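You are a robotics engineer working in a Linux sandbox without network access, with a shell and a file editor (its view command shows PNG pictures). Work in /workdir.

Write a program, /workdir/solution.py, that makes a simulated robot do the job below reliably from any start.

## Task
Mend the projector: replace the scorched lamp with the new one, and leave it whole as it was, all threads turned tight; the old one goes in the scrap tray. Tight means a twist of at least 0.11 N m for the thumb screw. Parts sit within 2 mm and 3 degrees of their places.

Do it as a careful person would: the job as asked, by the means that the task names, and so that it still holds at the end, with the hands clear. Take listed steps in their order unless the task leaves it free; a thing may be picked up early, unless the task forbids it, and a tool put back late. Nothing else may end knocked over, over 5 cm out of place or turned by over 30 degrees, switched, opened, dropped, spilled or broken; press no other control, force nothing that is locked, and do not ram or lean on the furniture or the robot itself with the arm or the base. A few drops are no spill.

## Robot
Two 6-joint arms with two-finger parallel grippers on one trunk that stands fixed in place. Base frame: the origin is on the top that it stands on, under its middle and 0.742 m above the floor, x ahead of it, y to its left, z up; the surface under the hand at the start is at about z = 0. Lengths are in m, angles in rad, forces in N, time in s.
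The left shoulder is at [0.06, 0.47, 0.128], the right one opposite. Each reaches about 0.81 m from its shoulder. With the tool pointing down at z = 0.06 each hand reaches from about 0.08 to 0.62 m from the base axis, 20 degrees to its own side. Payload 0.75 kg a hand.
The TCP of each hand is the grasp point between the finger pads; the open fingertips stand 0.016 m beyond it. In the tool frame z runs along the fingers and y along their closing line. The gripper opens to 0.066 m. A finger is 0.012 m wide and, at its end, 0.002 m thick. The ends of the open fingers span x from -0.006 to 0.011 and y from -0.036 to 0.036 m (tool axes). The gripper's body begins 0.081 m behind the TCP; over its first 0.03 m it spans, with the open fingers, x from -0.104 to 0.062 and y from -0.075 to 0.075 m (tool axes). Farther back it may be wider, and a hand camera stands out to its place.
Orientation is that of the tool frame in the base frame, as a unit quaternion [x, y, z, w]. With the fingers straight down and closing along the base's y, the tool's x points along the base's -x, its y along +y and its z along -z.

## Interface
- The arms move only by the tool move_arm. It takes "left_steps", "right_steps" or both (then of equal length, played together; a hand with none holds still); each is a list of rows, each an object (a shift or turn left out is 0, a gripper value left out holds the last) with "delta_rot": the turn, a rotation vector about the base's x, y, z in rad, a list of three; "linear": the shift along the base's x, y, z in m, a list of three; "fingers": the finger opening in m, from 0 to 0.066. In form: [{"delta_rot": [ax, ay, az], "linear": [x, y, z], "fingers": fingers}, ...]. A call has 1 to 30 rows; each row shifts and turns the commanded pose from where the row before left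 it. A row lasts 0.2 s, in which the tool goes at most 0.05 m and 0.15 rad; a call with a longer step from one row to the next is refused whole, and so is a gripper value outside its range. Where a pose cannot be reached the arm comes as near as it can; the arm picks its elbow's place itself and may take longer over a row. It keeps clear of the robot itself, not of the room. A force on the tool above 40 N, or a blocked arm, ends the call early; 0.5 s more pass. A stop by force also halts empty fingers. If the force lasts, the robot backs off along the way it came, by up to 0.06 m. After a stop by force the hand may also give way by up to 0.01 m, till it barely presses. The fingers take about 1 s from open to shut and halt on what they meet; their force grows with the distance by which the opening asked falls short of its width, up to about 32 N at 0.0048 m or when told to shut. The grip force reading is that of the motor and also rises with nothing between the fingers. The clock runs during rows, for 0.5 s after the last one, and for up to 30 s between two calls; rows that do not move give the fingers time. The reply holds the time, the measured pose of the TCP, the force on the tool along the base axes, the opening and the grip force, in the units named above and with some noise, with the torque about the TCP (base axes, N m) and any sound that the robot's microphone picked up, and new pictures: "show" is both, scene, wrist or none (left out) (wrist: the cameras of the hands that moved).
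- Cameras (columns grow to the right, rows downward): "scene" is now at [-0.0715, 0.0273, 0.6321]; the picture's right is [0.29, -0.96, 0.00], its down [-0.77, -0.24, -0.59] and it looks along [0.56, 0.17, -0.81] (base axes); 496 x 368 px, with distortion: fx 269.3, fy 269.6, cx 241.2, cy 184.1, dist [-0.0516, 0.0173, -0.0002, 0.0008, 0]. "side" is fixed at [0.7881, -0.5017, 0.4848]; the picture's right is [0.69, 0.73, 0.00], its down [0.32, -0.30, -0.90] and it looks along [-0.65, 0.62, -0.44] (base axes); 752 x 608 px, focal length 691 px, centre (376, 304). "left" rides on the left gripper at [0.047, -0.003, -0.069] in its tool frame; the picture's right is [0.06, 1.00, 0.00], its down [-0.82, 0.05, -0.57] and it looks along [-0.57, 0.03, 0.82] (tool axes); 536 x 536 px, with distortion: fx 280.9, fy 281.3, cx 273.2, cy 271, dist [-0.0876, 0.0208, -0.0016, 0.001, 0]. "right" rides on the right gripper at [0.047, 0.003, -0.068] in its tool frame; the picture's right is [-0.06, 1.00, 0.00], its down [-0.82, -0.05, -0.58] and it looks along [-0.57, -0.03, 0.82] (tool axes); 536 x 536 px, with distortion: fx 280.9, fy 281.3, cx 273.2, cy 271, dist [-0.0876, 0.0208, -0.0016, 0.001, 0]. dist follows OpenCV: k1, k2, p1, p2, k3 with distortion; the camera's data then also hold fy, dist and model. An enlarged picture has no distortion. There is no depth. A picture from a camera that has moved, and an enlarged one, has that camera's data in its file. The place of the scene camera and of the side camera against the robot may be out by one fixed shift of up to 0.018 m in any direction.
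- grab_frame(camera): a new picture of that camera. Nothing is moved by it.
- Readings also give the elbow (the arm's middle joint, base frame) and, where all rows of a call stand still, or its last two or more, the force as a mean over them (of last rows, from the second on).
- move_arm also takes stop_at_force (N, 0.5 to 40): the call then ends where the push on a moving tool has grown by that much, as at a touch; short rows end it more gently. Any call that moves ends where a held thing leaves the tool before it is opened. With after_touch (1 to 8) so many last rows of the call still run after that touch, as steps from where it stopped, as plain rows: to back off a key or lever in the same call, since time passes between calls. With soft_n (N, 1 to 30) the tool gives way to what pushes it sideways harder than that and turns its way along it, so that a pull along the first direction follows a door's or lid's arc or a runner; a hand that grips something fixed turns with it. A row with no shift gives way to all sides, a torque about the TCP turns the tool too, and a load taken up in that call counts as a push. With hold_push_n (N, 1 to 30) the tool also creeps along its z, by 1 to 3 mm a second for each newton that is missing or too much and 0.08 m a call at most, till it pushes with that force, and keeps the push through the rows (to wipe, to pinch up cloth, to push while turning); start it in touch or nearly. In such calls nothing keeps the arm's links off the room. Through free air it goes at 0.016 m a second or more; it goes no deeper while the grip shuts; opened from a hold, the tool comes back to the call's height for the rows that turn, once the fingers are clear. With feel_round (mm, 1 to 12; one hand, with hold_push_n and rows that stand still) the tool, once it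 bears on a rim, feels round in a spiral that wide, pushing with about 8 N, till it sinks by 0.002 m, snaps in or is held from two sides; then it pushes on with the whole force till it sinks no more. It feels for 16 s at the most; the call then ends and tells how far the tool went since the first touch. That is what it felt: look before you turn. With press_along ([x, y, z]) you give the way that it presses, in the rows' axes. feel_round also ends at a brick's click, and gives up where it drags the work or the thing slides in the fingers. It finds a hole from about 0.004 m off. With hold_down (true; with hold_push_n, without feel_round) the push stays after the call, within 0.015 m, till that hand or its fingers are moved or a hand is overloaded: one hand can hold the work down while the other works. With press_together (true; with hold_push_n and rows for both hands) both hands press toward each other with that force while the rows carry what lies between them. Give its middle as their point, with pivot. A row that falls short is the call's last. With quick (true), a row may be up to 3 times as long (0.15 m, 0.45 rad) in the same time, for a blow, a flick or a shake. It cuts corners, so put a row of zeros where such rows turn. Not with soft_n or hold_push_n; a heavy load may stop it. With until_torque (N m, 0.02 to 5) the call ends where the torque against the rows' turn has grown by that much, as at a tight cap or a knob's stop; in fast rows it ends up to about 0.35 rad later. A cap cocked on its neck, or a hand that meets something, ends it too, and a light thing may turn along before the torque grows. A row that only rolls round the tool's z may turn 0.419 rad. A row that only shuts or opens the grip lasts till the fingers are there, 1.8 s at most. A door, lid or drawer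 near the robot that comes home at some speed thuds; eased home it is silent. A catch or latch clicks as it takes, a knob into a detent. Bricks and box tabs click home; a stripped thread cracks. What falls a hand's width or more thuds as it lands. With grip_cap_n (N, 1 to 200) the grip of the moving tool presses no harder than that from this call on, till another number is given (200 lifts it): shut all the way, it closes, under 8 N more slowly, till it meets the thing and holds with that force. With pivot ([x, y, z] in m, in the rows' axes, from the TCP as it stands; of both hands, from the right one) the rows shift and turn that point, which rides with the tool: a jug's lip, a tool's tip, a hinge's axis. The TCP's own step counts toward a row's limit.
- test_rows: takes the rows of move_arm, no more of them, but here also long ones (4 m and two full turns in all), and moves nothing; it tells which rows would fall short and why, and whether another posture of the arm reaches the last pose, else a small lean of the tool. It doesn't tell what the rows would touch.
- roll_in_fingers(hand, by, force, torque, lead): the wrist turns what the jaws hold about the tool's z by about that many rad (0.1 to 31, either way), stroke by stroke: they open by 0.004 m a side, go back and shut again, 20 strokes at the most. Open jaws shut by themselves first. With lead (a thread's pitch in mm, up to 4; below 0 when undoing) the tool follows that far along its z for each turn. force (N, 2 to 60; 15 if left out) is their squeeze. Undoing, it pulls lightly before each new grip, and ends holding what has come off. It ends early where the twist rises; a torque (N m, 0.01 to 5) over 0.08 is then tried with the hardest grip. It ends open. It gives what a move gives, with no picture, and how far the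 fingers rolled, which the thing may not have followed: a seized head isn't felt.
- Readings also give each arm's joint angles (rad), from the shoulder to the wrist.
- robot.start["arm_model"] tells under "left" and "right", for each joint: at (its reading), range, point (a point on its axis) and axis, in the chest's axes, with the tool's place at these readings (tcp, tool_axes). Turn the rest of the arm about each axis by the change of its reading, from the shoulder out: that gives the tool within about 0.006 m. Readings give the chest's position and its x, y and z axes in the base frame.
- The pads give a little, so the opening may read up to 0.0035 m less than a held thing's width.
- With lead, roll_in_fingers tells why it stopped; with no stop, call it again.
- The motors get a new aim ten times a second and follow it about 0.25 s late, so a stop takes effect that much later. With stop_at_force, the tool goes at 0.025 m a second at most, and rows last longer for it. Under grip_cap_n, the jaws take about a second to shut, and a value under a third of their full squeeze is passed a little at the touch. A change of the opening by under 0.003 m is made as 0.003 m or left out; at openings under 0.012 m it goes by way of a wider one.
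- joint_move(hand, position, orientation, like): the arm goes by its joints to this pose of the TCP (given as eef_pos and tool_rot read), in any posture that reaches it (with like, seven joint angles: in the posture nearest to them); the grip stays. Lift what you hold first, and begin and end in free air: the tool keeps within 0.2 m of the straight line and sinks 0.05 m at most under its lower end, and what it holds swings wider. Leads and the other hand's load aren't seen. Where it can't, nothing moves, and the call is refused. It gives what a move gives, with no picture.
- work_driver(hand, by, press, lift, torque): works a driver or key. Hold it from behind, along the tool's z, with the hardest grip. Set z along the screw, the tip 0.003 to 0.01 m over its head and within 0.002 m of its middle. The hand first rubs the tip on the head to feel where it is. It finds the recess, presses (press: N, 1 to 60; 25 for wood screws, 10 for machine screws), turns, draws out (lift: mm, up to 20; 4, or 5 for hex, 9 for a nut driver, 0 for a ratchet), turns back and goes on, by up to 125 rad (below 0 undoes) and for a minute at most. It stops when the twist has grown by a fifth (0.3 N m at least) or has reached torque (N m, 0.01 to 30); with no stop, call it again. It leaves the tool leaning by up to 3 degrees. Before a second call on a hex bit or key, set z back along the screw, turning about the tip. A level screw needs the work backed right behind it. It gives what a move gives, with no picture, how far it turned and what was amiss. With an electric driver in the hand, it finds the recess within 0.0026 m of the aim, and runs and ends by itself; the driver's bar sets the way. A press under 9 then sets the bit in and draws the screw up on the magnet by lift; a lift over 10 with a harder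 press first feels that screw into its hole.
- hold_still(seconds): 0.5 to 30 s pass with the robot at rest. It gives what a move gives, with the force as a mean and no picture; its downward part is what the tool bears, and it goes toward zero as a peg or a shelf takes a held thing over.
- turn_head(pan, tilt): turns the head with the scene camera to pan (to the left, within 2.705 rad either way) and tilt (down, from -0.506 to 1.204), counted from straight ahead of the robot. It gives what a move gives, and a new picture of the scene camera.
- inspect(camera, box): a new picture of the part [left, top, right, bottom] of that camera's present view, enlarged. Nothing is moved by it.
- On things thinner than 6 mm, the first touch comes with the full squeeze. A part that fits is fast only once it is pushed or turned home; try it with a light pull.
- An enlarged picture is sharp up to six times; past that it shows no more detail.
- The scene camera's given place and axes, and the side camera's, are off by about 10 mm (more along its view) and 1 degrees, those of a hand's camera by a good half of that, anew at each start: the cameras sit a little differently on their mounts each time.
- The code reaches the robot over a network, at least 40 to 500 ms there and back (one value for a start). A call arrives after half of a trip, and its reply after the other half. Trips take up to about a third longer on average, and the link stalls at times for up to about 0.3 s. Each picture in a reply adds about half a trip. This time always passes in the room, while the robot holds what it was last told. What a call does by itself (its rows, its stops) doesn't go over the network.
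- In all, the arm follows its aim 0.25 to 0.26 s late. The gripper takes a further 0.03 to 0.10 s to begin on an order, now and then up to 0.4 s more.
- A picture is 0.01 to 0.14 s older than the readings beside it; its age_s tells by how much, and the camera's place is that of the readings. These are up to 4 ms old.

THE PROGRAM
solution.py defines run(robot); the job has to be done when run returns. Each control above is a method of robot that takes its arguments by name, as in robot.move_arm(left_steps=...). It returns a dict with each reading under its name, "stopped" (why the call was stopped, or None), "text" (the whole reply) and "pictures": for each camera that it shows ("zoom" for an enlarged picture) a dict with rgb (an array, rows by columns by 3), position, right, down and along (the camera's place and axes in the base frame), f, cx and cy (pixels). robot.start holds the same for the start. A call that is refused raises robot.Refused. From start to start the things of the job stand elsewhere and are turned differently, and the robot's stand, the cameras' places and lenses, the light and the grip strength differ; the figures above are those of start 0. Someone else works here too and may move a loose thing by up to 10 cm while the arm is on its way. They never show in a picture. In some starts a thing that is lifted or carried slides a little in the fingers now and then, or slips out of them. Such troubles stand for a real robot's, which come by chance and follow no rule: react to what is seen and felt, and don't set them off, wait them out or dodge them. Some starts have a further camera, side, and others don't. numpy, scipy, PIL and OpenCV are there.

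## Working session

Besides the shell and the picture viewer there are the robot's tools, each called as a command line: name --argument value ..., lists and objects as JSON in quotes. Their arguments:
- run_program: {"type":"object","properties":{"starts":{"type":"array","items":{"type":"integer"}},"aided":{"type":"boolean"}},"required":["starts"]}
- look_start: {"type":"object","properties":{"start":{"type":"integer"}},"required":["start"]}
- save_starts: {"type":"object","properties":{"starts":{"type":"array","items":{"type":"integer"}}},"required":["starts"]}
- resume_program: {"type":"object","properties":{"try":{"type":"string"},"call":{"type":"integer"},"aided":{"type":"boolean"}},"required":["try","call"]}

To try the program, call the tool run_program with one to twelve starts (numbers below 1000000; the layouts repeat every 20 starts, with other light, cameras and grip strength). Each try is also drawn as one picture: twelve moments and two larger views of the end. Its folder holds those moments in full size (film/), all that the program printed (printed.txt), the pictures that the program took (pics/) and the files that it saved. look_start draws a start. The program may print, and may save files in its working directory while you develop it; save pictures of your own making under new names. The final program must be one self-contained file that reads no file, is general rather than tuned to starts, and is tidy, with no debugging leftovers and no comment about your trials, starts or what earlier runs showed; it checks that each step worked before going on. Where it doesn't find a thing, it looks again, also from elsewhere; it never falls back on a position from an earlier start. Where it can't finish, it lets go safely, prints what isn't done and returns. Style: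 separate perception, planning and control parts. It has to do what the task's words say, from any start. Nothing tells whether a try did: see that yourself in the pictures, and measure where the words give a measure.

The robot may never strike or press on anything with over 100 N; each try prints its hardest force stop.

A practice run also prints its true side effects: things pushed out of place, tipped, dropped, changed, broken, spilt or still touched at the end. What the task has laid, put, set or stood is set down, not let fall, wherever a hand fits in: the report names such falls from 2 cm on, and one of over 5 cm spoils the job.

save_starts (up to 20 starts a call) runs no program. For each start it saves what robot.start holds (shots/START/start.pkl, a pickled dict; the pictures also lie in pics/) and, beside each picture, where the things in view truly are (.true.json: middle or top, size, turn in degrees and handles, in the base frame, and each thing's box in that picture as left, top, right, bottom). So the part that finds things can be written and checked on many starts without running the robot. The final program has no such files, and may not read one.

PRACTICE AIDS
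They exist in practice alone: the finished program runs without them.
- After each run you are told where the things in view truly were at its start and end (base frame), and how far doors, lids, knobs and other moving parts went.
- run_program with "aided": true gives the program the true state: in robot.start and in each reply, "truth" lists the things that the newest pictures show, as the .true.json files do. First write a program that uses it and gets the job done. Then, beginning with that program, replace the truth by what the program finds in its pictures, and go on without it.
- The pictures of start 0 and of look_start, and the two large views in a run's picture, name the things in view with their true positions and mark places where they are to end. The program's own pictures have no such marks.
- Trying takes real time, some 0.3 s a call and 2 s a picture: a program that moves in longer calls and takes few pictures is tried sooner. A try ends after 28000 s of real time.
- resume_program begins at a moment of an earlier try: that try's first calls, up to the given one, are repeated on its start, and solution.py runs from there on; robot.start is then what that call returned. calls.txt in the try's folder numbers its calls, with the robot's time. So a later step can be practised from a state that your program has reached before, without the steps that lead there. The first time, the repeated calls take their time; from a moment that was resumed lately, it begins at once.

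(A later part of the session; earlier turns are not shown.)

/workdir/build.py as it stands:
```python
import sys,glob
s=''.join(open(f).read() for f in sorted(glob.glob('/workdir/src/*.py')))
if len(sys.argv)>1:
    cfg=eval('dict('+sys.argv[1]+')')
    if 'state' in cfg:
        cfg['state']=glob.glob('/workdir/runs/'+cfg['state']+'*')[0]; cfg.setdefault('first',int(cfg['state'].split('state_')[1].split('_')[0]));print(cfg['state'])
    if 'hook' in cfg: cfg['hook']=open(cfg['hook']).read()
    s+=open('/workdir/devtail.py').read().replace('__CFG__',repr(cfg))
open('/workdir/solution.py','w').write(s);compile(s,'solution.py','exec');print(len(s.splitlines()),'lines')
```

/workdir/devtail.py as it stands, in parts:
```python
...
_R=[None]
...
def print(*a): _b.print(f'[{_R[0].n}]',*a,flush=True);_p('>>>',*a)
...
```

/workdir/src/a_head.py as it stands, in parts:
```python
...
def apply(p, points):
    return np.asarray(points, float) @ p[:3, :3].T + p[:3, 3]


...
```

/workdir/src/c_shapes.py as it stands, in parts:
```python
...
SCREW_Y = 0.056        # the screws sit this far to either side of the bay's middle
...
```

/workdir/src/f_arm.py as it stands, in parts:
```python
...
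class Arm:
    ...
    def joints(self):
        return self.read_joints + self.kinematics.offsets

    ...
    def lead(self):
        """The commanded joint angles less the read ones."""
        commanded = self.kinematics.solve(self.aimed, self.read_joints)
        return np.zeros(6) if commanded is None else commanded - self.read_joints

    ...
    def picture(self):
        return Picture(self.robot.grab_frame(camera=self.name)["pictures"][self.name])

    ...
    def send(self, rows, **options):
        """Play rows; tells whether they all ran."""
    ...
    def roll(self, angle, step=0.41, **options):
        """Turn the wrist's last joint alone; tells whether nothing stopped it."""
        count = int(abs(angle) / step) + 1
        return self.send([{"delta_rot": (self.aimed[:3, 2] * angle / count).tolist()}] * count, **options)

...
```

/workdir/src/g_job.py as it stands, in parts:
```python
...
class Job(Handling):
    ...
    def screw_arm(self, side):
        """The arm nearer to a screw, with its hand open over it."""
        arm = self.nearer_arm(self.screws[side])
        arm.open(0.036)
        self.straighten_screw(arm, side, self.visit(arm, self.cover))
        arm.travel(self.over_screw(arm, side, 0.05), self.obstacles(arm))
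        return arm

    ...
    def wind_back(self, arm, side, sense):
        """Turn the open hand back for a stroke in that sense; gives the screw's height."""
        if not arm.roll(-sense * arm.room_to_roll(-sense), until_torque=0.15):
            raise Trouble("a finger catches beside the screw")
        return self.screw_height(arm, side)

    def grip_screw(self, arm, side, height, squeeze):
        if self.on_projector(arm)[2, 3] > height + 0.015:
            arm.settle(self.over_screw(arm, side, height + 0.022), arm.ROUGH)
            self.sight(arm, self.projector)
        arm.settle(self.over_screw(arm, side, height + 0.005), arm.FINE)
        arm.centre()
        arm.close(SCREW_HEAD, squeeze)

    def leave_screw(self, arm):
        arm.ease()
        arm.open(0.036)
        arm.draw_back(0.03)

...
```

run_program --starts '[35,36,37,38,39,40,41,42,43,48,53,52]'

```text
start 35: the program ran to its end; ended at 867 s after 518 calls; force stops 0; side effects: none; picture: runs/043_start35/film.png
truly, at the start (base frame, m): lamp cover middle [0.221, 0.048, 0.115], turned -90.0 degrees; new lamp middle [0.241, 0.336, 0.03], turned -115.0 degrees; thumb screw middle [0.221, 0.104, 0.113], turned -90.0 degrees; thumb screw middle [0.221, -0.008, 0.113], turned -90.0 degrees; scrap tray top [0.24, -0.21, 0.004], turned -90.0 degrees; white projector middle [0.251, 0.1, 0.054], turned -90.0 degrees; scrap tray middle [0.24, -0.21, 0.014], turned -90.0 degrees; leaflet middle [0.579, 0.23, 0.133], turned -88.0 degrees
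truly, at the end (base frame, m): lamp cover middle [0.221, 0.048, 0.115], turned -90.0 degrees; new lamp middle [0.221, 0.048, 0.065], turned -90.0 degrees; thumb screw middle [0.221, 0.104, 0.113], turned -20.0 degrees; thumb screw middle [0.221, -0.008, 0.113], turned -52.0 degrees; scorched lamp middle [0.244, -0.213, 0.043], turned -91.0 degrees; scrap tray top [0.24, -0.21, 0.004], turned -90.0 degrees; scrap tray middle [0.24, -0.21, 0.014], turned -90.0 degrees; coiled network cable middle [0.61, -0.42, 0.01], turned -50.0 degrees; leaflet middle [0.579, 0.23, 0.133], turned -88.0 degrees; white projector middle [0.25, 0.1, 0.054], turned -90.0 degrees; slide clicker middle [0.63, 0.68, 0.009], turned -65.0 degrees
[518] The projector is mended.
[518] END t 867 cpu 27

start 36: the program ran to its end; ended at 901 s after 502 calls; force stops 0; side effects: none; picture: runs/043_start36/film.png
truly, at the start (base frame, m): lamp cover middle [0.171, -0.002, 0.115], turned -90.0 degrees; new lamp middle [0.238, 0.329, 0.03], turned 46.0 degrees; thumb screw middle [0.171, 0.054, 0.113], turned -90.0 degrees; thumb screw middle [0.171, -0.058, 0.113], turned -90.0 degrees; scrap tray top [0.19, -0.26, 0.004], turned -90.0 degrees; white projector middle [0.201, 0.05, 0.054], turned -90.0 degrees; leaflet middle [0.506, -0.065, 0.133], turned -81.0 degrees; scrap tray middle [0.19, -0.26, 0.014], turned -90.0 degrees
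truly, at the end (base frame, m): lamp cover middle [0.171, -0.002, 0.115], turned -90.0 degrees; new lamp middle [0.171, -0.002, 0.065], turned -90.0 degrees; thumb screw middle [0.171, 0.054, 0.113], turned -44.0 degrees; thumb screw middle [0.171, -0.058, 0.113], turned -20.0 degrees; scorched lamp middle [0.193, -0.258, 0.043], turned -90.0 degrees; scrap tray top [0.19, -0.26, 0.004], turned -90.0 degrees; coiled network cable middle [0.56, -0.47, 0.01], turned -50.0 degrees; scrap tray middle [0.19, -0.26, 0.014], turned -90.0 degrees; slide clicker middle [0.58, 0.63, 0.009], turned -65.0 degrees
[502] The projector is mended.
[502] END t 901 cpu 27

start 37: the program ran to its end; ended at 925 s after 514 calls; force stops 0; side effects: none; picture: runs/043_start37/film.png
truly, at the start (base frame, m): lamp cover middle [0.221, -0.002, 0.115], turned -90.0 degrees; new lamp middle [0.302, 0.304, 0.03], turned 26.0 degrees; thumb screw middle [0.221, 0.054, 0.113], turned -90.0 degrees; thumb screw middle [0.221, -0.058, 0.113], turned -90.0 degrees; scrap tray top [0.24, -0.26, 0.004], turned -90.0 degrees; white projector middle [0.251, 0.05, 0.054], turned -90.0 degrees; leaflet middle [0.513, 0.046, 0.133], turned -91.0 degrees; scrap tray middle [0.24, -0.26, 0.014], turned -90.0 degrees
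truly, at the end (base frame, m): lamp cover middle [0.216, -0.004, 0.115], turned -91.0 degrees; new lamp middle [0.215, -0.004, 0.065], turned -91.0 degrees; thumb screw middle [0.216, 0.052, 0.113], turned -20.0 degrees; thumb screw middle [0.214, -0.06, 0.113], turned -20.0 degrees; scorched lamp middle [0.242, -0.258, 0.043], turned -92.0 degrees; scrap tray top [0.24, -0.26, 0.004], turned -90.0 degrees; scrap tray middle [0.24, -0.26, 0.014], turned -90.0 degrees; coiled network cable middle [0.61, -0.47, 0.01], turned -50.0 degrees; slide clicker middle [0.63, 0.63, 0.009], turned -65.0 degrees
[514] The projector is mended.
[514] END t 925 cpu 27

start 38: the program ran to its end; ended at 910 s after 497 calls; force stops 0; side effects: none; picture: runs/043_start38/film.png
truly, at the start (base frame, m): lamp cover middle [0.171, 0.048, 0.115], turned -90.0 degrees; new lamp middle [-0.017, 0.273, 0.03], turned -76.0 degrees; thumb screw middle [0.171, 0.104, 0.113], turned -90.0 degrees; thumb screw middle [0.171, -0.008, 0.113], turned -90.0 degrees; scrap tray top [0.19, -0.21, 0.004], turned -90.0 degrees; white projector middle [0.201, 0.1, 0.054], turned -90.0 degrees; leaflet middle [0.498, 0.157, 0.133], turned -102.0 degrees; scrap tray middle [0.19, -0.21, 0.014], turned -90.0 degrees
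truly, at the end (base frame, m): lamp cover middle [0.171, 0.049, 0.115], turned -90.0 degrees; new lamp middle [0.171, 0.048, 0.065], turned -90.0 degrees; thumb screw middle [0.171, 0.104, 0.113], turned -44.0 degrees; thumb screw middle [0.171, -0.008, 0.113], turned -12.0 degrees; scorched lamp middle [0.192, -0.213, 0.043], turned -90.0 degrees; scrap tray top [0.19, -0.21, 0.004], turned -90.0 degrees; coiled network cable middle [0.56, -0.42, 0.01], turned -50.0 degrees; scrap tray middle [0.19, -0.21, 0.014], turned -90.0 degrees; leaflet middle [0.498, 0.157, 0.133], turned -102.0 degrees; slide clicker middle [0.58, 0.68, 0.009], turned -65.0 degrees; white projector middle [0.2, 0.1, 0.054], turned -90.0 degrees
[497] The projector is mended.
[497] END t 910 cpu 31

start 39: the program ran to its end; ended at 814 s after 522 calls; force stops 0; side effects: none; picture: runs/043_start39/film.png
truly, at the start (base frame, m): lamp cover middle [0.271, -0.052, 0.115], turned -90.0 degrees; new lamp middle [0.082, 0.208, 0.03], turned -18.0 degrees; thumb screw middle [0.271, 0.004, 0.113], turned -90.0 degrees; thumb screw middle [0.271, -0.108, 0.113], turned -90.0 degrees; scrap tray top [0.29, -0.31, 0.004], turned -90.0 degrees; white projector middle [0.3, 0.0, 0.054], turned -90.0 degrees; scrap tray middle [0.29, -0.31, 0.014], turned -90.0 degrees; leaflet middle [0.604, -0.129, 0.133], turned -75.0 degrees
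truly, at the end (base frame, m): lamp cover middle [0.267, -0.048, 0.115], turned -91.0 degrees; new lamp middle [0.267, -0.049, 0.065], turned -91.0 degrees; thumb screw middle [0.269, 0.007, 0.113], turned -53.0 degrees; thumb screw middle [0.266, -0.105, 0.113], turned -19.0 degrees; scorched lamp middle [0.292, -0.311, 0.043], turned -90.0 degrees; scrap tray top [0.29, -0.31, 0.004], turned -90.0 degrees; scrap tray middle [0.29, -0.31, 0.014], turned -90.0 degrees; coiled network cable middle [0.66, -0.52, 0.01], turned -50.0 degrees; slide clicker middle [0.68, 0.58, 0.009], turned -65.0 degrees
[522] The projector is mended.
[522] END t 814 cpu 26

start 40: the program ran to its end; ended at 901 s after 485 calls; force stops 0; side effects: none; picture: runs/043_start40/film.png
truly, at the start (base frame, m): lamp cover middle [0.271, 0.048, 0.115], turned -90.0 degrees; new lamp middle [0.223, 0.399, 0.03], turned 139.0 degrees; thumb screw middle [0.271, 0.104, 0.113], turned -90.0 degrees; thumb screw middle [0.271, -0.008, 0.113], turned -90.0 degrees; scrap tray top [0.29, -0.21, 0.004], turned -90.0 degrees; white projector middle [0.3, 0.1, 0.054], turned -90.0 degrees; leaflet middle [0.566, 0.049, 0.133], turned -92.0 degrees; scrap tray middle [0.29, -0.21, 0.014], turned -90.0 degrees
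truly, at the end (base frame, m): lamp cover middle [0.27, 0.047, 0.115], turned -90.0 degrees; new lamp middle [0.271, 0.048, 0.065], turned -90.0 degrees; thumb screw middle [0.271, 0.104, 0.113], turned -27.0 degrees; thumb screw middle [0.271, -0.008, 0.113], turned -16.0 degrees; scorched lamp middle [0.297, -0.209, 0.043], turned -90.0 degrees; scrap tray top [0.29, -0.21, 0.004], turned -90.0 degrees; scrap tray middle [0.29, -0.21, 0.014], turned -90.0 degrees; white projector middle [0.3, 0.1, 0.054], turned -90.0 degrees; coiled network cable middle [0.66, -0.42, 0.01], turned -50.0 degrees
[485] The projector is mended.
[485] END t 901 cpu 28

start 41: the program ran to its end; ended at 921 s after 492 calls; force stops 0; side effects: none; picture: runs/043_start41/film.png
truly, at the start (base frame, m): lamp cover middle [0.171, -0.002, 0.115], turned -90.0 degrees; new lamp middle [0.2, 0.376, 0.03], turned -75.0 degrees; thumb screw middle [0.171, 0.054, 0.113], turned -90.0 degrees; thumb screw middle [0.171, -0.058, 0.113], turned -90.0 degrees; scrap tray top [0.19, -0.26, 0.004], turned -90.0 degrees; white projector middle [0.201, 0.05, 0.054], turned -90.0 degrees; leaflet middle [0.512, 0.131, 0.133], turned -94.0 degrees; scrap tray middle [0.19, -0.26, 0.014], turned -90.0 degrees
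truly, at the end (base frame, m): lamp cover middle [0.171, -0.002, 0.115], turned -91.0 degrees; new lamp middle [0.171, -0.002, 0.065], turned -90.0 degrees; thumb screw middle [0.171, 0.054, 0.113], turned -30.0 degrees; thumb screw middle [0.171, -0.058, 0.113], turned -11.0 degrees; scorched lamp middle [0.192, -0.261, 0.043], turned -91.0 degrees; scrap tray top [0.19, -0.26, 0.004], turned -90.0 degrees; coiled network cable middle [0.56, -0.47, 0.01], turned -50.0 degrees; scrap tray middle [0.19, -0.26, 0.014], turned -90.0 degrees; slide clicker middle [0.58, 0.63, 0.009], turned -65.0 degrees; leaflet middle [0.512, 0.131, 0.133], turned -94.0 degrees
[492] The projector is mended.
[492] END t 921 cpu 26

start 42: the program ran to its end; ended at 779 s after 468 calls; force stops 0; side effects: none; picture: runs/043_start42/film.png
truly, at the start (base frame, m): lamp cover middle [0.221, 0.048, 0.115], turned -90.0 degrees; new lamp middle [0.289, 0.446, 0.03], turned 122.0 degrees; thumb screw middle [0.221, 0.104, 0.113], turned -90.0 degrees; thumb screw middle [0.221, -0.008, 0.113], turned -90.0 degrees; scrap tray top [0.24, -0.21, 0.004], turned -90.0 degrees; white projector middle [0.25, 0.1, 0.054], turned -90.0 degrees; leaflet middle [0.558, 0.119, 0.133], turned -79.0 degrees; scrap tray middle [0.24, -0.21, 0.014], turned -90.0 degrees; coiled network cable middle [0.61, -0.42, 0.01], turned -50.0 degrees
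truly, at the end (base frame, m): lamp cover middle [0.221, 0.048, 0.115], turned -90.0 degrees; new lamp middle [0.221, 0.049, 0.065], turned -90.0 degrees; thumb screw middle [0.221, 0.105, 0.113], turned -19.0 degrees; thumb screw middle [0.221, -0.007, 0.113], turned -7.0 degrees; scorched lamp middle [0.244, -0.208, 0.043], turned -90.0 degrees; scrap tray top [0.24, -0.21, 0.004], turned -90.0 degrees; scrap tray middle [0.24, -0.21, 0.014], turned -90.0 degrees; coiled network cable middle [0.61, -0.42, 0.01], turned -50.0 degrees; white projector middle [0.25, 0.1, 0.054], turned -90.0 degrees; slide clicker middle [0.63, 0.68, 0.009], turned -65.0 degrees; leaflet middle [0.558, 0.119, 0.133], turned -79.0 degrees
[468] The projector is mended.
[468] END t 778 cpu 26

start 43: the program ran to its end; ended at 853 s after 512 calls; force stops 0; side effects: none; picture: runs/043_start43/film.png
truly, at the start (base frame, m): lamp cover middle [0.221, -0.002, 0.115], turned -90.0 degrees; new lamp middle [0.271, 0.329, 0.03], turned 171.0 degrees; thumb screw middle [0.221, 0.054, 0.113], turned -90.0 degrees; thumb screw middle [0.221, -0.058, 0.113], turned -90.0 degrees; scrap tray top [0.24, -0.26, 0.004], turned -90.0 degrees; white projector middle [0.251, 0.05, 0.054], turned -90.0 degrees; leaflet middle [0.513, 0.073, 0.133], turned -93.0 degrees; scrap tray middle [0.24, -0.26, 0.014], turned -90.0 degrees
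truly, at the end (base frame, m): lamp cover middle [0.221, -0.003, 0.115], turned -90.0 degrees; new lamp middle [0.221, -0.002, 0.065], turned -90.0 degrees; thumb screw middle [0.221, 0.054, 0.113], turned -23.0 degrees; thumb screw middle [0.221, -0.058, 0.113], turned -63.0 degrees; scorched lamp middle [0.242, -0.269, 0.043], turned -90.0 degrees; scrap tray top [0.24, -0.26, 0.004], turned -90.0 degrees; scrap tray middle [0.24, -0.26, 0.014], turned -90.0 degrees; coiled network cable middle [0.61, -0.47, 0.01], turned -50.0 degrees; slide clicker middle [0.63, 0.63, 0.009], turned -65.0 degrees
[512] The projector is mended.
[512] END t 853 cpu 29

start 48: the program ran to its end; ended at 819 s after 509 calls; force stops 0; side effects: none; picture: runs/043_start48/film.png
truly, at the start (base frame, m): lamp cover middle [0.271, 0.098, 0.115], turned -90.0 degrees; new lamp middle [0.231, 0.494, 0.03], turned 162.0 degrees; thumb screw middle [0.271, 0.154, 0.113], turned -90.0 degrees; thumb screw middle [0.271, 0.042, 0.113], turned -90.0 degrees; scrap tray top [0.29, -0.16, 0.004], turned -90.0 degrees; white projector middle [0.3, 0.15, 0.054], turned -90.0 degrees; leaflet middle [0.588, 0.161, 0.133], turned -71.0 degrees; scrap tray middle [0.29, -0.16, 0.014], turned -90.0 degrees
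truly, at the end (base frame, m): lamp cover middle [0.27, 0.098, 0.115], turned -90.0 degrees; new lamp middle [0.271, 0.098, 0.065], turned -90.0 degrees; thumb screw middle [0.271, 0.154, 0.113], turned -26.0 degrees; thumb screw middle [0.271, 0.042, 0.113], turned -29.0 degrees; scorched lamp middle [0.294, -0.174, 0.043], turned -89.0 degrees; scrap tray top [0.29, -0.16, 0.004], turned -90.0 degrees; white projector middle [0.3, 0.15, 0.054], turned -90.0 degrees; scrap tray middle [0.29, -0.16, 0.014], turned -90.0 degrees; coiled network cable middle [0.66, -0.37, 0.01], turned -50.0 degrees; leaflet middle [0.588, 0.161, 0.133], turned -71.0 degrees
[19] stand the new lamp up: the new lamp slipped from the fingers
[279] put the new lamp in: the new lamp slipped from the fingers
[509] The projector is mended.
[509] END t 819 cpu 30

start 53: the program ran to its end; ended at 878 s after 550 calls; force stops 0; side effects: none; picture: runs/043_start53/film.png
truly, at the start (base frame, m): lamp cover middle [0.221, -0.052, 0.115], turned -90.0 degrees; new lamp middle [0.08, 0.242, 0.03], turned -12.0 degrees; thumb screw middle [0.221, 0.004, 0.113], turned -90.0 degrees; thumb screw middle [0.221, -0.108, 0.113], turned -90.0 degrees; scrap tray top [0.24, -0.31, 0.004], turned -90.0 degrees; white projector middle [0.25, 0.0, 0.054], turned -90.0 degrees; leaflet middle [0.559, 0.127, 0.133], turned -77.0 degrees; scrap tray middle [0.24, -0.31, 0.014], turned -90.0 degrees
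truly, at the end (base frame, m): lamp cover middle [0.222, -0.052, 0.115], turned -90.0 degrees; new lamp middle [0.221, -0.052, 0.065], turned -90.0 degrees; thumb screw middle [0.221, 0.004, 0.113], turned -46.0 degrees; thumb screw middle [0.221, -0.108, 0.113], turned -12.0 degrees; scorched lamp middle [0.241, -0.311, 0.043], turned -90.0 degrees; scrap tray top [0.24, -0.31, 0.004], turned -90.0 degrees; scrap tray middle [0.24, -0.31, 0.014], turned -90.0 degrees; coiled network cable middle [0.61, -0.52, 0.01], turned -50.0 degrees; slide clicker middle [0.63, 0.58, 0.009], turned -65.0 degrees; leaflet middle [0.559, 0.127, 0.133], turned -77.0 degrees
[550] The projector is mended.
[550] END t 878 cpu 28

start 52: the program ran to its end; ended at 923 s after 522 calls; force stops 0; side effects: none; picture: runs/043_start52/film.png
truly, at the start (base frame, m): lamp cover middle [0.271, 0.048, 0.115], turned -90.0 degrees; new lamp middle [0.22, 0.362, 0.03], turned 70.0 degrees; thumb screw middle [0.271, 0.104, 0.113], turned -90.0 degrees; thumb screw middle [0.271, -0.008, 0.113], turned -90.0 degrees; scrap tray top [0.29, -0.21, 0.004], turned -90.0 degrees; white projector middle [0.3, 0.1, 0.054], turned -90.0 degrees; scrap tray middle [0.29, -0.21, 0.014], turned -90.0 degrees; leaflet middle [0.654, 0.058, 0.133], turned -85.0 degrees
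truly, at the end (base frame, m): lamp cover middle [0.271, 0.048, 0.115], turned -90.0 degrees; new lamp middle [0.271, 0.048, 0.065], turned -90.0 degrees; thumb screw middle [0.271, 0.104, 0.113], turned -32.0 degrees; thumb screw middle [0.271, -0.008, 0.113], turned -33.0 degrees; scorched lamp middle [0.292, -0.207, 0.043], turned -91.0 degrees; scrap tray top [0.29, -0.21, 0.004], turned -90.0 degrees; scrap tray middle [0.29, -0.21, 0.014], turned -90.0 degrees; white projector middle [0.3, 0.1, 0.054], turned -90.0 degrees; coiled network cable middle [0.66, -0.42, 0.01], turned -50.0 degrees
[212] take the cover off: the cover slipped from the fingers
[522] The projector is mended.
[522] END t 923 cpu 33
```

View /workdir/runs/043_start48/film.png

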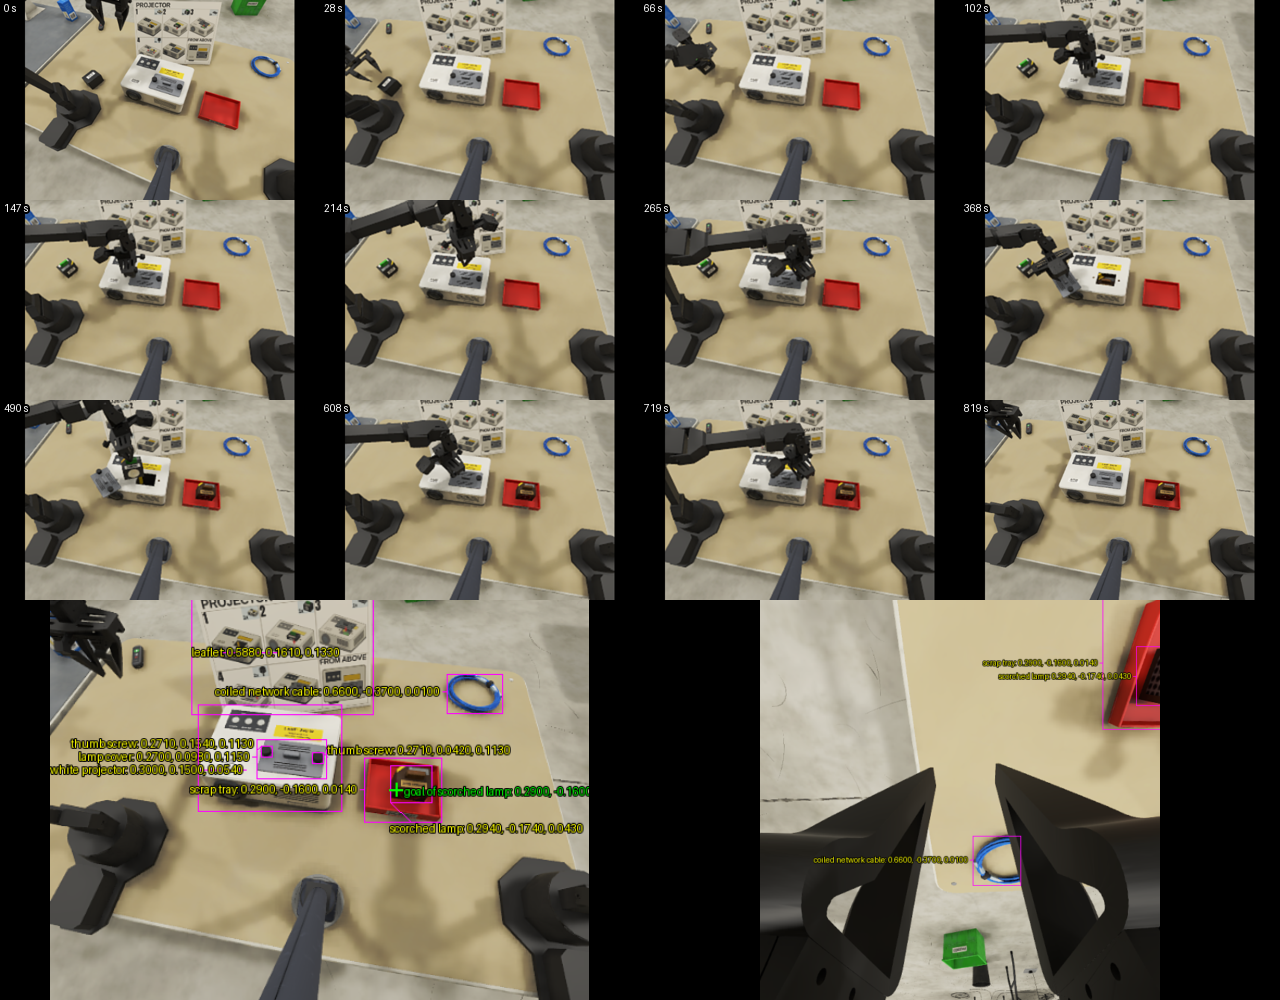

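```bash
cd /workdir && for r in runs/043_*; do echo $r; grep -E "roll|screw (1|-1) " $r/dev.txt | awk '/roll 0.05/{printf "%s ",$NF} /roll -0.03/{print "| back",$NF}'; grep -E " met " $r/dev.txt; done; ls runs/043_start48; cat runs/043_start48/printed.txt
```

```text
runs/043_start35
0.187 0.225 | back -0.07
0.081 0.131 0.191 0.181 0.231 | back -0.008
 341   566   met 9 [[0.0, -0.9, -1.3], [0.4, -0.9, -1.4]]
runs/043_start36
0.113 0.142 0.182 0.25 | back -0.068
0.216 0.255 | back -0.004
 329   583   met 8 [[-0.3, -0.7, 1.0], [0.3, -0.7, 0.5]]
runs/043_start37
0.231 0.157 0.134 0.061 0.103 0.185 0.151 0.201 0.269 | back -0.0
0.103 0.13 0.122 0.201 0.31 | back 0.022
 328   591   met 5 [[-0.9, 0.0, -2.1], [-1.3, 0.0, -1.4]]
runs/043_start38
0.145 0.093 0.065 0.174 0.189 0.216 | back -0.065
0.179 0.204 0.216 | back 0.027
 322   592   met 11 [[0.0, -1.2, -0.3], [0.1, -1.2, -0.8]]
runs/043_start39
0.187 0.216 | back -0.041
0.189 0.206 0.246 | back 0.005
 348   535   met 14 [[-0.9, 0.3, -1.8], [-0.3, 0.3, -1.6]]
runs/043_start40
0.099 0.148 0.212 0.23 | back -0.122
0.197 0.259 | back -0.062
 300   560   met 10 [[0.4, 1.1, -0.4], [0.6, 1.1, -0.1]]
runs/043_start41
0.2 0.195 0.223 | back 0.013
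0.157 0.085 0.197 0.222 | back -0.092
 314   588   met 13 [[1.0, -0.3, 1.3], [0.3, -0.3, 1.1]]
runs/043_start42
0.126 0.203 0.219 | back -0.057
0.164 0.206 0.207 | back -0.035
 288   490   met 5 [[0.3, -1.1, 0.3], [0.5, -1.1, 0.3]]
runs/043_start43
0.17 0.174 0.211 0.198 | back -0.016
0.249 0.268 | back 0.035
 332   550   met 17 [[0.2, 0.6, -0.1], [0.4, 0.6, 0.5]]
runs/043_start48
0.073 0.222 0.165 0.228 0.199 | back -0.048
0.092 0.219 0.273 | back 0.036
 332   538   met 6 [[-1.1, -0.5, -0.7], [-0.7, -0.5, -1.3]]
runs/043_start52
0.254 0.189 | back -0.027
0.256 0.235 | back -0.085
 338   592   met 10 [[-0.3, 0.7, -0.0], [0.4, 0.7, 0.2]]
runs/043_start53
0.083 0.114 0.151 0.099 0.164 0.207 0.224 | back -0.003
0.211 0.222 | back -0.093
 358   572   met 5 [[1.4, 0.6, -1.4], [1.0, 0.6, -0.5]]
calls.txt
dev.txt
film
film.png
fit_0012_newlamp.jpg
fit_0014_newlamp.jpg
fit_0016_newlamp.jpg
fit_0027_newlamp.jpg
fit_0029_newlamp.jpg
fit_0031_newlamp.jpg
fit_0036_newlamp.jpg
fit_0228_projector.jpg
fit_0240_oldlamp.jpg
fit_0243_oldlamp.jpg
fit_0246_oldlamp.jpg
fit_0248_oldlamp.jpg
fit_0256_oldlamp.jpg
fit_0314_newlamp.jpg
fit_0322_projector.jpg
fits.pkl
log.pkl
pics
printed.txt
solution.py
state_0_0.pkl
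state_10_508.pkl
state_1_22.pkl
state_1_4.pkl
state_2_45.pkl
state_3_126.pkl
state_4_213.pkl
state_5_236.pkl
state_6_265.pkl
state_6_282.pkl
state_7_314.pkl
state_8_337.pkl
state_9_422.pkl
[19] stand the new lamp up: the new lamp slipped from the fingers
[279] put the new lamp in: the new lamp slipped from the fingers
[509] The projector is mended.
[509] END t 819 cpu 30
```

```bash
cd /workdir && grep -il "crack" runs/043_*/calls.txt runs/043_*/dev.txt; ls runs/043_start52/state_10*; cat > h_tight.py <<'E'
def experiment(job):
    def truth(arm):
        arm.picture()
        return [(t.get('centre'),{k:v for k,v in t.items() if k in('turn','yaw','turned','turn_deg','yaw_deg')}) for t in _R[0].last.get('truth',[]) if t['name']=='thumb screw']
    for side in (1,-1):
        arm=job.screw_arm(side)
        print([t for t in _R[0].last.get('truth',[]) if t['name']=='thumb screw'][:1])
        h=job.wind_back(arm,side,1)
        free=[]
        for i in range(12): arm.roll(.02);free.append(round(arm.twist,2))
        print('free air twist',np.array(free),round(np.mean(free),3))
        job.grip_screw(arm,side,h,200)
        j0=arm.joints[5]
        for i in range(12):
            arm.roll(.008);tw=[arm.twist]
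            for _ in range(2): arm.send([{},{}]);tw.append(arm.twist)
            print(side,i,'wrist',round(np.degrees(arm.joints[5]-j0),2),'twist',np.round(tw,2),truth(arm))
        arm.roll(-.03);job.leave_screw(arm)
    raise SystemExit
if k==10: experiment(job)
E
python3 build.py "halt=0,hook='h_tight.py',state='043_start52/state_10'"
```

```text
runs/043_start52/state_10_520.pkl
/workdir/runs/043_start52/state_10_520.pkl
2066 lines
```

resume_program --try "043_start52" --call 520 --aided true

```text
start 52: the program ran to its end; ended at 1096 s after 160 calls; force stops 0; side effects: none; picture: runs/044_start52/film.png
truly, at the start (base frame, m): lamp cover middle [0.271, 0.048, 0.115], turned -90.0 degrees; new lamp middle [0.22, 0.362, 0.03], turned 70.0 degrees; thumb screw middle [0.271, 0.104, 0.113], turned -90.0 degrees; thumb screw middle [0.271, -0.008, 0.113], turned -90.0 degrees; scrap tray top [0.29, -0.21, 0.004], turned -90.0 degrees; white projector middle [0.3, 0.1, 0.054], turned -90.0 degrees; scrap tray middle [0.29, -0.21, 0.014], turned -90.0 degrees; leaflet middle [0.654, 0.058, 0.133], turned -85.0 degrees
truly, at the end (base frame, m): lamp cover middle [0.271, 0.048, 0.115], turned -90.0 degrees; new lamp middle [0.271, 0.048, 0.065], turned -90.0 degrees; thumb screw middle [0.271, 0.104, 0.113], turned -36.0 degrees; thumb screw middle [0.271, -0.008, 0.113], turned -34.0 degrees; scorched lamp middle [0.292, -0.207, 0.043], turned -91.0 degrees; scrap tray top [0.29, -0.21, 0.004], turned -90.0 degrees; white projector middle [0.3, 0.1, 0.054], turned -90.0 degrees; scrap tray middle [0.29, -0.21, 0.014], turned -90.0 degrees; leaflet middle [0.654, 0.058, 0.133], turned -85.0 degrees
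08, 0.113], {'yaw': -33.0})]
[581] 1 7 wrist -2.86 twist [0.17 0.16 0.12] [([0.271, 0.104, 0.113], {'yaw': -34.0}), ([0.271, -0.008, 0.113], {'yaw': -33.0})]
[585] 1 8 wrist -3.37 twist [0.14 0.17 0.11] [([0.271, 0.104, 0.113], {'yaw': -35.0}), ([0.271, -0.008, 0.113], {'yaw': -33.0})]
[589] 1 9 wrist -3.86 twist [0.15 0.09 0.1 ] [([0.271, 0.104, 0.113], {'yaw': -35.0}), ([0.271, -0.008, 0.113], {'yaw': -33.0})]
[593] 1 10 wrist -4.18 twist [0.12 0.1  0.11] [([0.271, 0.104, 0.113], {'yaw': -35.0}), ([0.271, -0.008, 0.113], {'yaw': -33.0})]
[597] 1 11 wrist -4.57 twist [0.14 0.14 0.1 ] [([0.271, 0.104, 0.113], {'yaw': -36.0}), ([0.271, -0.008, 0.113], {'yaw': -33.0})]
[605] [{'name': 'thumb screw', 'centre': [0.271, 0.104, 0.113], 'size': [0.021, 0.021, 0.031], 'yaw': -36.0, 'tilt': 0, 'foot_top_z': [0.097, 0.128]}]
[619] free air twist [ 0.04 -0.    0.02  0.   -0.   -0.01  0.03  0.02 -0.   -0.01  0.01  0.02] 0.01
[632] -1 0 wrist 0.0 twist [-0.   -0.   -0.03] [([0.271, 0.104, 0.113], {'yaw': -36.0}), ([0.271, -0.008, 0.113], {'yaw': -33.0})]
[636] -1 1 wrist 0.23 twist [0.08 0.06 0.04] [([0.271, 0.104, 0.113], {'yaw': -36.0}), ([0.271, -0.008, 0.113], {'yaw': -33.0})]
[640] -1 2 wrist 0.34 twist [0.07 0.07 0.07] [([0.271, 0.104, 0.113], {'yaw': -36.0}), ([0.271, -0.008, 0.113], {'yaw': -33.0})]
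[644] -1 3 wrist 0.63 twist [0.11 0.09 0.1 ] [([0.271, 0.104, 0.113], {'yaw': -36.0}), ([0.271, -0.008, 0.113], {'yaw': -33.0})]
[648] -1 4 wrist 0.99 twist [0.17 0.13 0.12] [([0.271, 0.104, 0.113], {'yaw': -36.0}), ([0.271, -0.008, 0.113], {'yaw': -33.0})]
[652] -1 5 wrist 1.81 twist [0.12 0.12 0.09] [([0.271, 0.104, 0.113], {'yaw': -36.0}), ([0.271, -0.008, 0.113], {'yaw': -34.0})]
[656] -1 6 wrist 1.92 twist [0.1  0.07 0.09] [([0.271, 0.104, 0.113], {'yaw': -36.0}), ([0.271, -0.008, 0.113], {'yaw': -34.0})]
[660] -1 7 wrist 2.53 twist [0.08 0.1  0.04] [([0.271, 0.104, 0.113], {'yaw': -36.0}), ([0.271, -0.008, 0.113], {'yaw': -34.0})]
[664] -1 8 wrist 3.0 twist [0.07 0.09 0.08] [([0.271, 0.104, 0.113], {'yaw': -36.0}), ([0.271, -0.008, 0.113], {'yaw': -34.0})]
[668] -1 9 wrist 3.22 twist [0.1  0.09 0.05] [([0.271, 0.104, 0.113], {'yaw': -36.0}), ([0.271, -0.008, 0.113], {'yaw': -34.0})]
[672] -1 10 wrist 4.3 twist [0.14 0.1  0.03] [([0.271, 0.104, 0.113], {'yaw': -36.0}), ([0.271, -0.008, 0.113], {'yaw': -34.0})]
[676] -1 11 wrist 4.92 twist [0.05 0.06 0.05] [([0.271, 0.104, 0.113], {'yaw': -36.0}), ([0.271, -0.008, 0.113], {'yaw': -34.0})]
[680] END t 1096 cpu 4
```

```bash
cd /workdir && cut -c1-260 runs/044_*/printed.txt
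```

```text
[525] [{'name': 'thumb screw', 'centre': [0.271, 0.104, 0.113], 'size': [0.021, 0.021, 0.031], 'yaw': -32.0, 'tilt': 0, 'foot_top_z': [0.097, 0.128]}]
[539] free air twist [ 0.06  0.04  0.03  0.01 -0.02  0.05  0.03  0.03  0.04  0.04 -0.01  0.03] 0.027
[553] 1 0 wrist -0.09 twist [0.06 0.06 0.08] [([0.271, 0.104, 0.113], {'yaw': -32.0}), ([0.271, -0.008, 0.113], {'yaw': -33.0})]
[557] 1 1 wrist -0.17 twist [0.06 0.05 0.08] [([0.271, 0.104, 0.113], {'yaw': -32.0}), ([0.271, -0.008, 0.113], {'yaw': -33.0})]
[561] 1 2 wrist -0.58 twist [0.12 0.09 0.05] [([0.271, 0.104, 0.113], {'yaw': -32.0}), ([0.271, -0.008, 0.113], {'yaw': -33.0})]
[565] 1 3 wrist -1.16 twist [0.16 0.11 0.06] [([0.271, 0.104, 0.113], {'yaw': -33.0}), ([0.271, -0.008, 0.113], {'yaw': -33.0})]
[569] 1 4 wrist -1.4 twist [0.13 0.12 0.09] [([0.271, 0.104, 0.113], {'yaw': -33.0}), ([0.271, -0.008, 0.113], {'yaw': -33.0})]
[573] 1 5 wrist -1.98 twist [0.12 0.13 0.04] [([0.271, 0.104, 0.113], {'yaw': -33.0}), ([0.271, -0.008, 0.113], {'yaw': -33.0})]
[577] 1 6 wrist -2.21 twist [0.14 0.14 0.12] [([0.271, 0.104, 0.113], {'yaw': -34.0}), ([0.271, -0.008, 0.113], {'yaw': -33.0})]
[581] 1 7 wrist -2.86 twist [0.17 0.16 0.12] [([0.271, 0.104, 0.113], {'yaw': -34.0}), ([0.271, -0.008, 0.113], {'yaw': -33.0})]
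[585] 1 8 wrist -3.37 twist [0.14 0.17 0.11] [([0.271, 0.104, 0.113], {'yaw': -35.0}), ([0.271, -0.008, 0.113], {'yaw': -33.0})]
[589] 1 9 wrist -3.86 twist [0.15 0.09 0.1 ] [([0.271, 0.104, 0.113], {'yaw': -35.0}), ([0.271, -0.008, 0.113], {'yaw': -33.0})]
[593] 1 10 wrist -4.18 twist [0.12 0.1  0.11] [([0.271, 0.104, 0.113], {'yaw': -35.0}), ([0.271, -0.008, 0.113], {'yaw': -33.0})]
[597] 1 11 wrist -4.57 twist [0.14 0.14 0.1 ] [([0.271, 0.104, 0.113], {'yaw': -36.0}), ([0.271, -0.008, 0.113], {'yaw': -33.0})]
[605] [{'name': 'thumb screw', 'centre': [0.271, 0.104, 0.113], 'size': [0.021, 0.021, 0.031], 'yaw': -36.0, 'tilt': 0, 'foot_top_z': [0.097, 0.128]}]
[619] free air twist [ 0.04 -0.    0.02  0.   -0.   -0.01  0.03  0.02 -0.   -0.01  0.01  0.02] 0.01
[632] -1 0 wrist 0.0 twist [-0.   -0.   -0.03] [([0.271, 0.104, 0.113], {'yaw': -36.0}), ([0.271, -0.008, 0.113], {'yaw': -33.0})]
[636] -1 1 wrist 0.23 twist [0.08 0.06 0.04] [([0.271, 0.104, 0.113], {'yaw': -36.0}), ([0.271, -0.008, 0.113], {'yaw': -33.0})]
[640] -1 2 wrist 0.34 twist [0.07 0.07 0.07] [([0.271, 0.104, 0.113], {'yaw': -36.0}), ([0.271, -0.008, 0.113], {'yaw': -33.0})]
[644] -1 3 wrist 0.63 twist [0.11 0.09 0.1 ] [([0.271, 0.104, 0.113], {'yaw': -36.0}), ([0.271, -0.008, 0.113], {'yaw': -33.0})]
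[648] -1 4 wrist 0.99 twist [0.17 0.13 0.12] [([0.271, 0.104, 0.113], {'yaw': -36.0}), ([0.271, -0.008, 0.113], {'yaw': -33.0})]
[652] -1 5 wrist 1.81 twist [0.12 0.12 0.09] [([0.271, 0.104, 0.113], {'yaw': -36.0}), ([0.271, -0.008, 0.113], {'yaw': -34.0})]
[656] -1 6 wrist 1.92 twist [0.1  0.07 0.09] [([0.271, 0.104, 0.113], {'yaw': -36.0}), ([0.271, -0.008, 0.113], {'yaw': -34.0})]
[660] -1 7 wrist 2.53 twist [0.08 0.1  0.04] [([0.271, 0.104, 0.113], {'yaw': -36.0}), ([0.271, -0.008, 0.113], {'yaw': -34.0})]
[664] -1 8 wrist 3.0 twist [0.07 0.09 0.08] [([0.271, 0.104, 0.113], {'yaw': -36.0}), ([0.271, -0.008, 0.113], {'yaw': -34.0})]
[668] -1 9 wrist 3.22 twist [0.1  0.09 0.05] [([0.271, 0.104, 0.113], {'yaw': -36.0}), ([0.271, -0.008, 0.113], {'yaw': -34.0})]
[672] -1 10 wrist 4.3 twist [0.14 0.1  0.03] [([0.271, 0.104, 0.113], {'yaw': -36.0}), ([0.271, -0.008, 0.113], {'yaw': -34.0})]
[676] -1 11 wrist 4.92 twist [0.05 0.06 0.05] [([0.271, 0.104, 0.113], {'yaw': -36.0}), ([0.271, -0.008, 0.113], {'yaw': -34.0})]
[680] END t 1096 cpu 4
```

```bash
cd /workdir && cat > h_tight.py <<'E'
def experiment(job):
    def yaw(arm,side):
        arm.picture()
        c=apply(job.projector.pose,(0,side*SCREW_Y,0))
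        t=[t for t in _R[0].last.get('truth',[]) if t['name']=='thumb screw' and abs(t['centre'][1]-c[1])<.03]
        return t and (t[0]['yaw'],t[0]['foot_top_z'][1])
    for side in (1,-1):
        arm=job.screw_arm(side)
        h=job.wind_back(arm,side,1)
        free=[]
        for i in range(8): arm.roll(.05);free.append(round(arm.twist,2))
        print('free air twist',np.array(free),round(np.mean(free),3))
        job.grip_screw(arm,side,h,200)
        print('grip',arm.opening,_R[0].last[arm.name+'_grasp_force'])
        j0=arm.joints[5]
        for i in range(40):
            arm.heard=''
            arm.roll(.05);tw=[arm.twist];lead=arm.lead[5]
            if i%4==3:
                for _ in range(2): arm.send([{},{}]);tw.append(arm.twist)
            print(side,i,'wrist',round(np.degrees(arm.joints[5]-j0),1),'lead',round(lead,4),'twist',np.round(tw,2),yaw(arm,side),arm.opening,'CRACK' if 'crack' in arm.heard else '')
            if 'crack' in arm.heard: break
        arm.roll(-.03);job.leave_screw(arm)
    raise SystemExit
if k==10: experiment(job)
E
python3 build.py "halt=0,hook='h_tight.py',state='043_start52/state_10'"
```

```text
/workdir/runs/043_start52/state_10_520.pkl
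2066 lines
```

resume_program --try "043_start52" --call 520 --aided true

```text
start 52: the program ran to its end; ended at 1156 s after 255 calls; force stops 1, the hardest at 40 N; side effects: none; picture: runs/045_start52/film.png
truly, at the start (base frame, m): lamp cover middle [0.271, 0.048, 0.115], turned -90.0 degrees; new lamp middle [0.22, 0.362, 0.03], turned 70.0 degrees; thumb screw middle [0.271, 0.104, 0.113], turned -90.0 degrees; thumb screw middle [0.271, -0.008, 0.113], turned -90.0 degrees; scrap tray top [0.29, -0.21, 0.004], turned -90.0 degrees; white projector middle [0.3, 0.1, 0.054], turned -90.0 degrees; scrap tray middle [0.29, -0.21, 0.014], turned -90.0 degrees; leaflet middle [0.654, 0.058, 0.133], turned -85.0 degrees
truly, at the end (base frame, m): lamp cover middle [0.271, 0.048, 0.115], turned -89.0 degrees; thumb screw middle [0.271, 0.104, 0.112], turned -50.0 degrees; thumb screw middle [0.271, -0.008, 0.112], turned -51.0 degrees; scorched lamp middle [0.292, -0.207, 0.043], turned -91.0 degrees; scrap tray top [0.29, -0.21, 0.004], turned -90.0 degrees; white projector middle [0.301, 0.1, 0.054], turned -90.0 degrees; scrap tray middle [0.29, -0.21, 0.014], turned -90.0 degrees; leaflet middle [0.654, 0.058, 0.133], turned -85.0 degrees
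ist [0.38] (-43.0, 0.128) 0.02 
[687] -1 6 wrist 16.9 lead 0.0628 twist [0.35] (-45.0, 0.128) 0.02 
[691] -1 7 wrist 21.2 lead 0.0534 twist [0.34 0.26 0.21] (-47.0, 0.128) 0.02 
[693] -1 8 wrist 23.3 lead 0.0509 twist [0.29] (-48.0, 0.128) 0.0204 
[695] -1 9 wrist 26.6 lead 0.0433 twist [0.23] (-48.0, 0.128) 0.0204 
[697] -1 10 wrist 29.0 lead 0.0508 twist [0.26] (-49.0, 0.128) 0.0204 
[701] -1 11 wrist 32.9 lead 0.0426 twist [0.19 0.15 0.12] (-49.0, 0.128) 0.0204 
[703] -1 12 wrist 35.2 lead 0.043 twist [0.2] (-49.0, 0.128) 0.0204 
[705] -1 13 wrist 39.1 lead 0.0246 twist [0.09] (-49.0, 0.128) 0.02 
[707] -1 14 wrist 41.5 lead 0.0335 twist [0.2] (-49.0, 0.128) 0.02 
[711] -1 15 wrist 44.0 lead 0.0441 twist [0.17 0.19 0.16] (-50.0, 0.128) 0.02 
[713] -1 16 wrist 46.0 lead 0.0539 twist [0.21] (-50.0, 0.128) 0.02 
[715] -1 17 wrist 49.1 lead 0.0498 twist [0.23] (-50.0, 0.128) 0.02 
[717] -1 18 wrist 51.7 lead 0.0548 twist [0.25] (-51.0, 0.128) 0.02 
[721] -1 19 wrist 56.1 lead 0.0296 twist [0.02 0.06 0.03] (-51.0, 0.128) 0.0196 
[723] -1 20 wrist 58.7 lead 0.0331 twist [0.02] (-51.0, 0.128) 0.0192 
[725] -1 21 wrist 61.8 lead 0.0291 twist [0.06] (-51.0, 0.128) 0.0192 
[727] -1 22 wrist 63.9 lead 0.0414 twist [0.11] (-51.0, 0.128) 0.0188 
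[731] -1 23 wrist 66.9 lead 0.0433 twist [0.2  0.13 0.17] (-51.0, 0.128) 0.0184 
[733] -1 24 wrist 69.8 lead 0.0392 twist [0.14] (-51.0, 0.128) 0.0172 
[735] -1 25 wrist 70.1 lead 0.0 twist [0.05] (-51.0, 0.128) 0.0124 
[737] -1 26 wrist 73.0 lead -0.001 twist [0.01] (-51.0, 0.128) 0.0 
[741] -1 27 wrist 75.6 lead 0.0064 twist [ 0.02  0.04 -0.  ] (-51.0, 0.128) 0.0 
[743] -1 28 wrist 78.7 lead 0.0005 twist [0.02] (-51.0, 0.128) 0.0 
[745] -1 29 wrist 81.2 lead 0.0054 twist [0.03] (-51.0, 0.128) 0.0 
[747] -1 30 wrist 84.5 lead -0.0018 twist [0.01] (-51.0, 0.128) 0.0 
[751] -1 31 wrist 87.2 lead -0.0027 twist [0.03 0.02 0.01] (-51.0, 0.128) 0.0 
[753] -1 32 wrist 90.2 lead -0.0008 twist [0.04] (-51.0, 0.128) 0.0 
[755] -1 33 wrist 92.7 lead 0.0063 twist [0.03] (-51.0, 0.128) 0.0 
[757] -1 34 wrist 95.8 lead 0.0022 twist [0.01] (-51.0, 0.128) 0.0 
[761] -1 35 wrist 98.7 lead 0.0007 twist [0.03 0.05 0.01] (-51.0, 0.128) 0.0 
[763] -1 36 wrist 101.5 lead 0.0024 twist [0.] (-51.0, 0.128) 0.0 
[765] -1 37 wrist 104.5 lead -0.0012 twist [0.03] (-51.0, 0.128) 0.0 
[767] -1 38 wrist 107.3 lead 0.0005 twist [0.02] (-51.0, 0.128) 0.0 
[771] -1 39 wrist 110.1 lead 0.0041 twist [0.   0.05 0.02] (-51.0, 0.128) 0.0 
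[775] END t 1156 cpu 4
```

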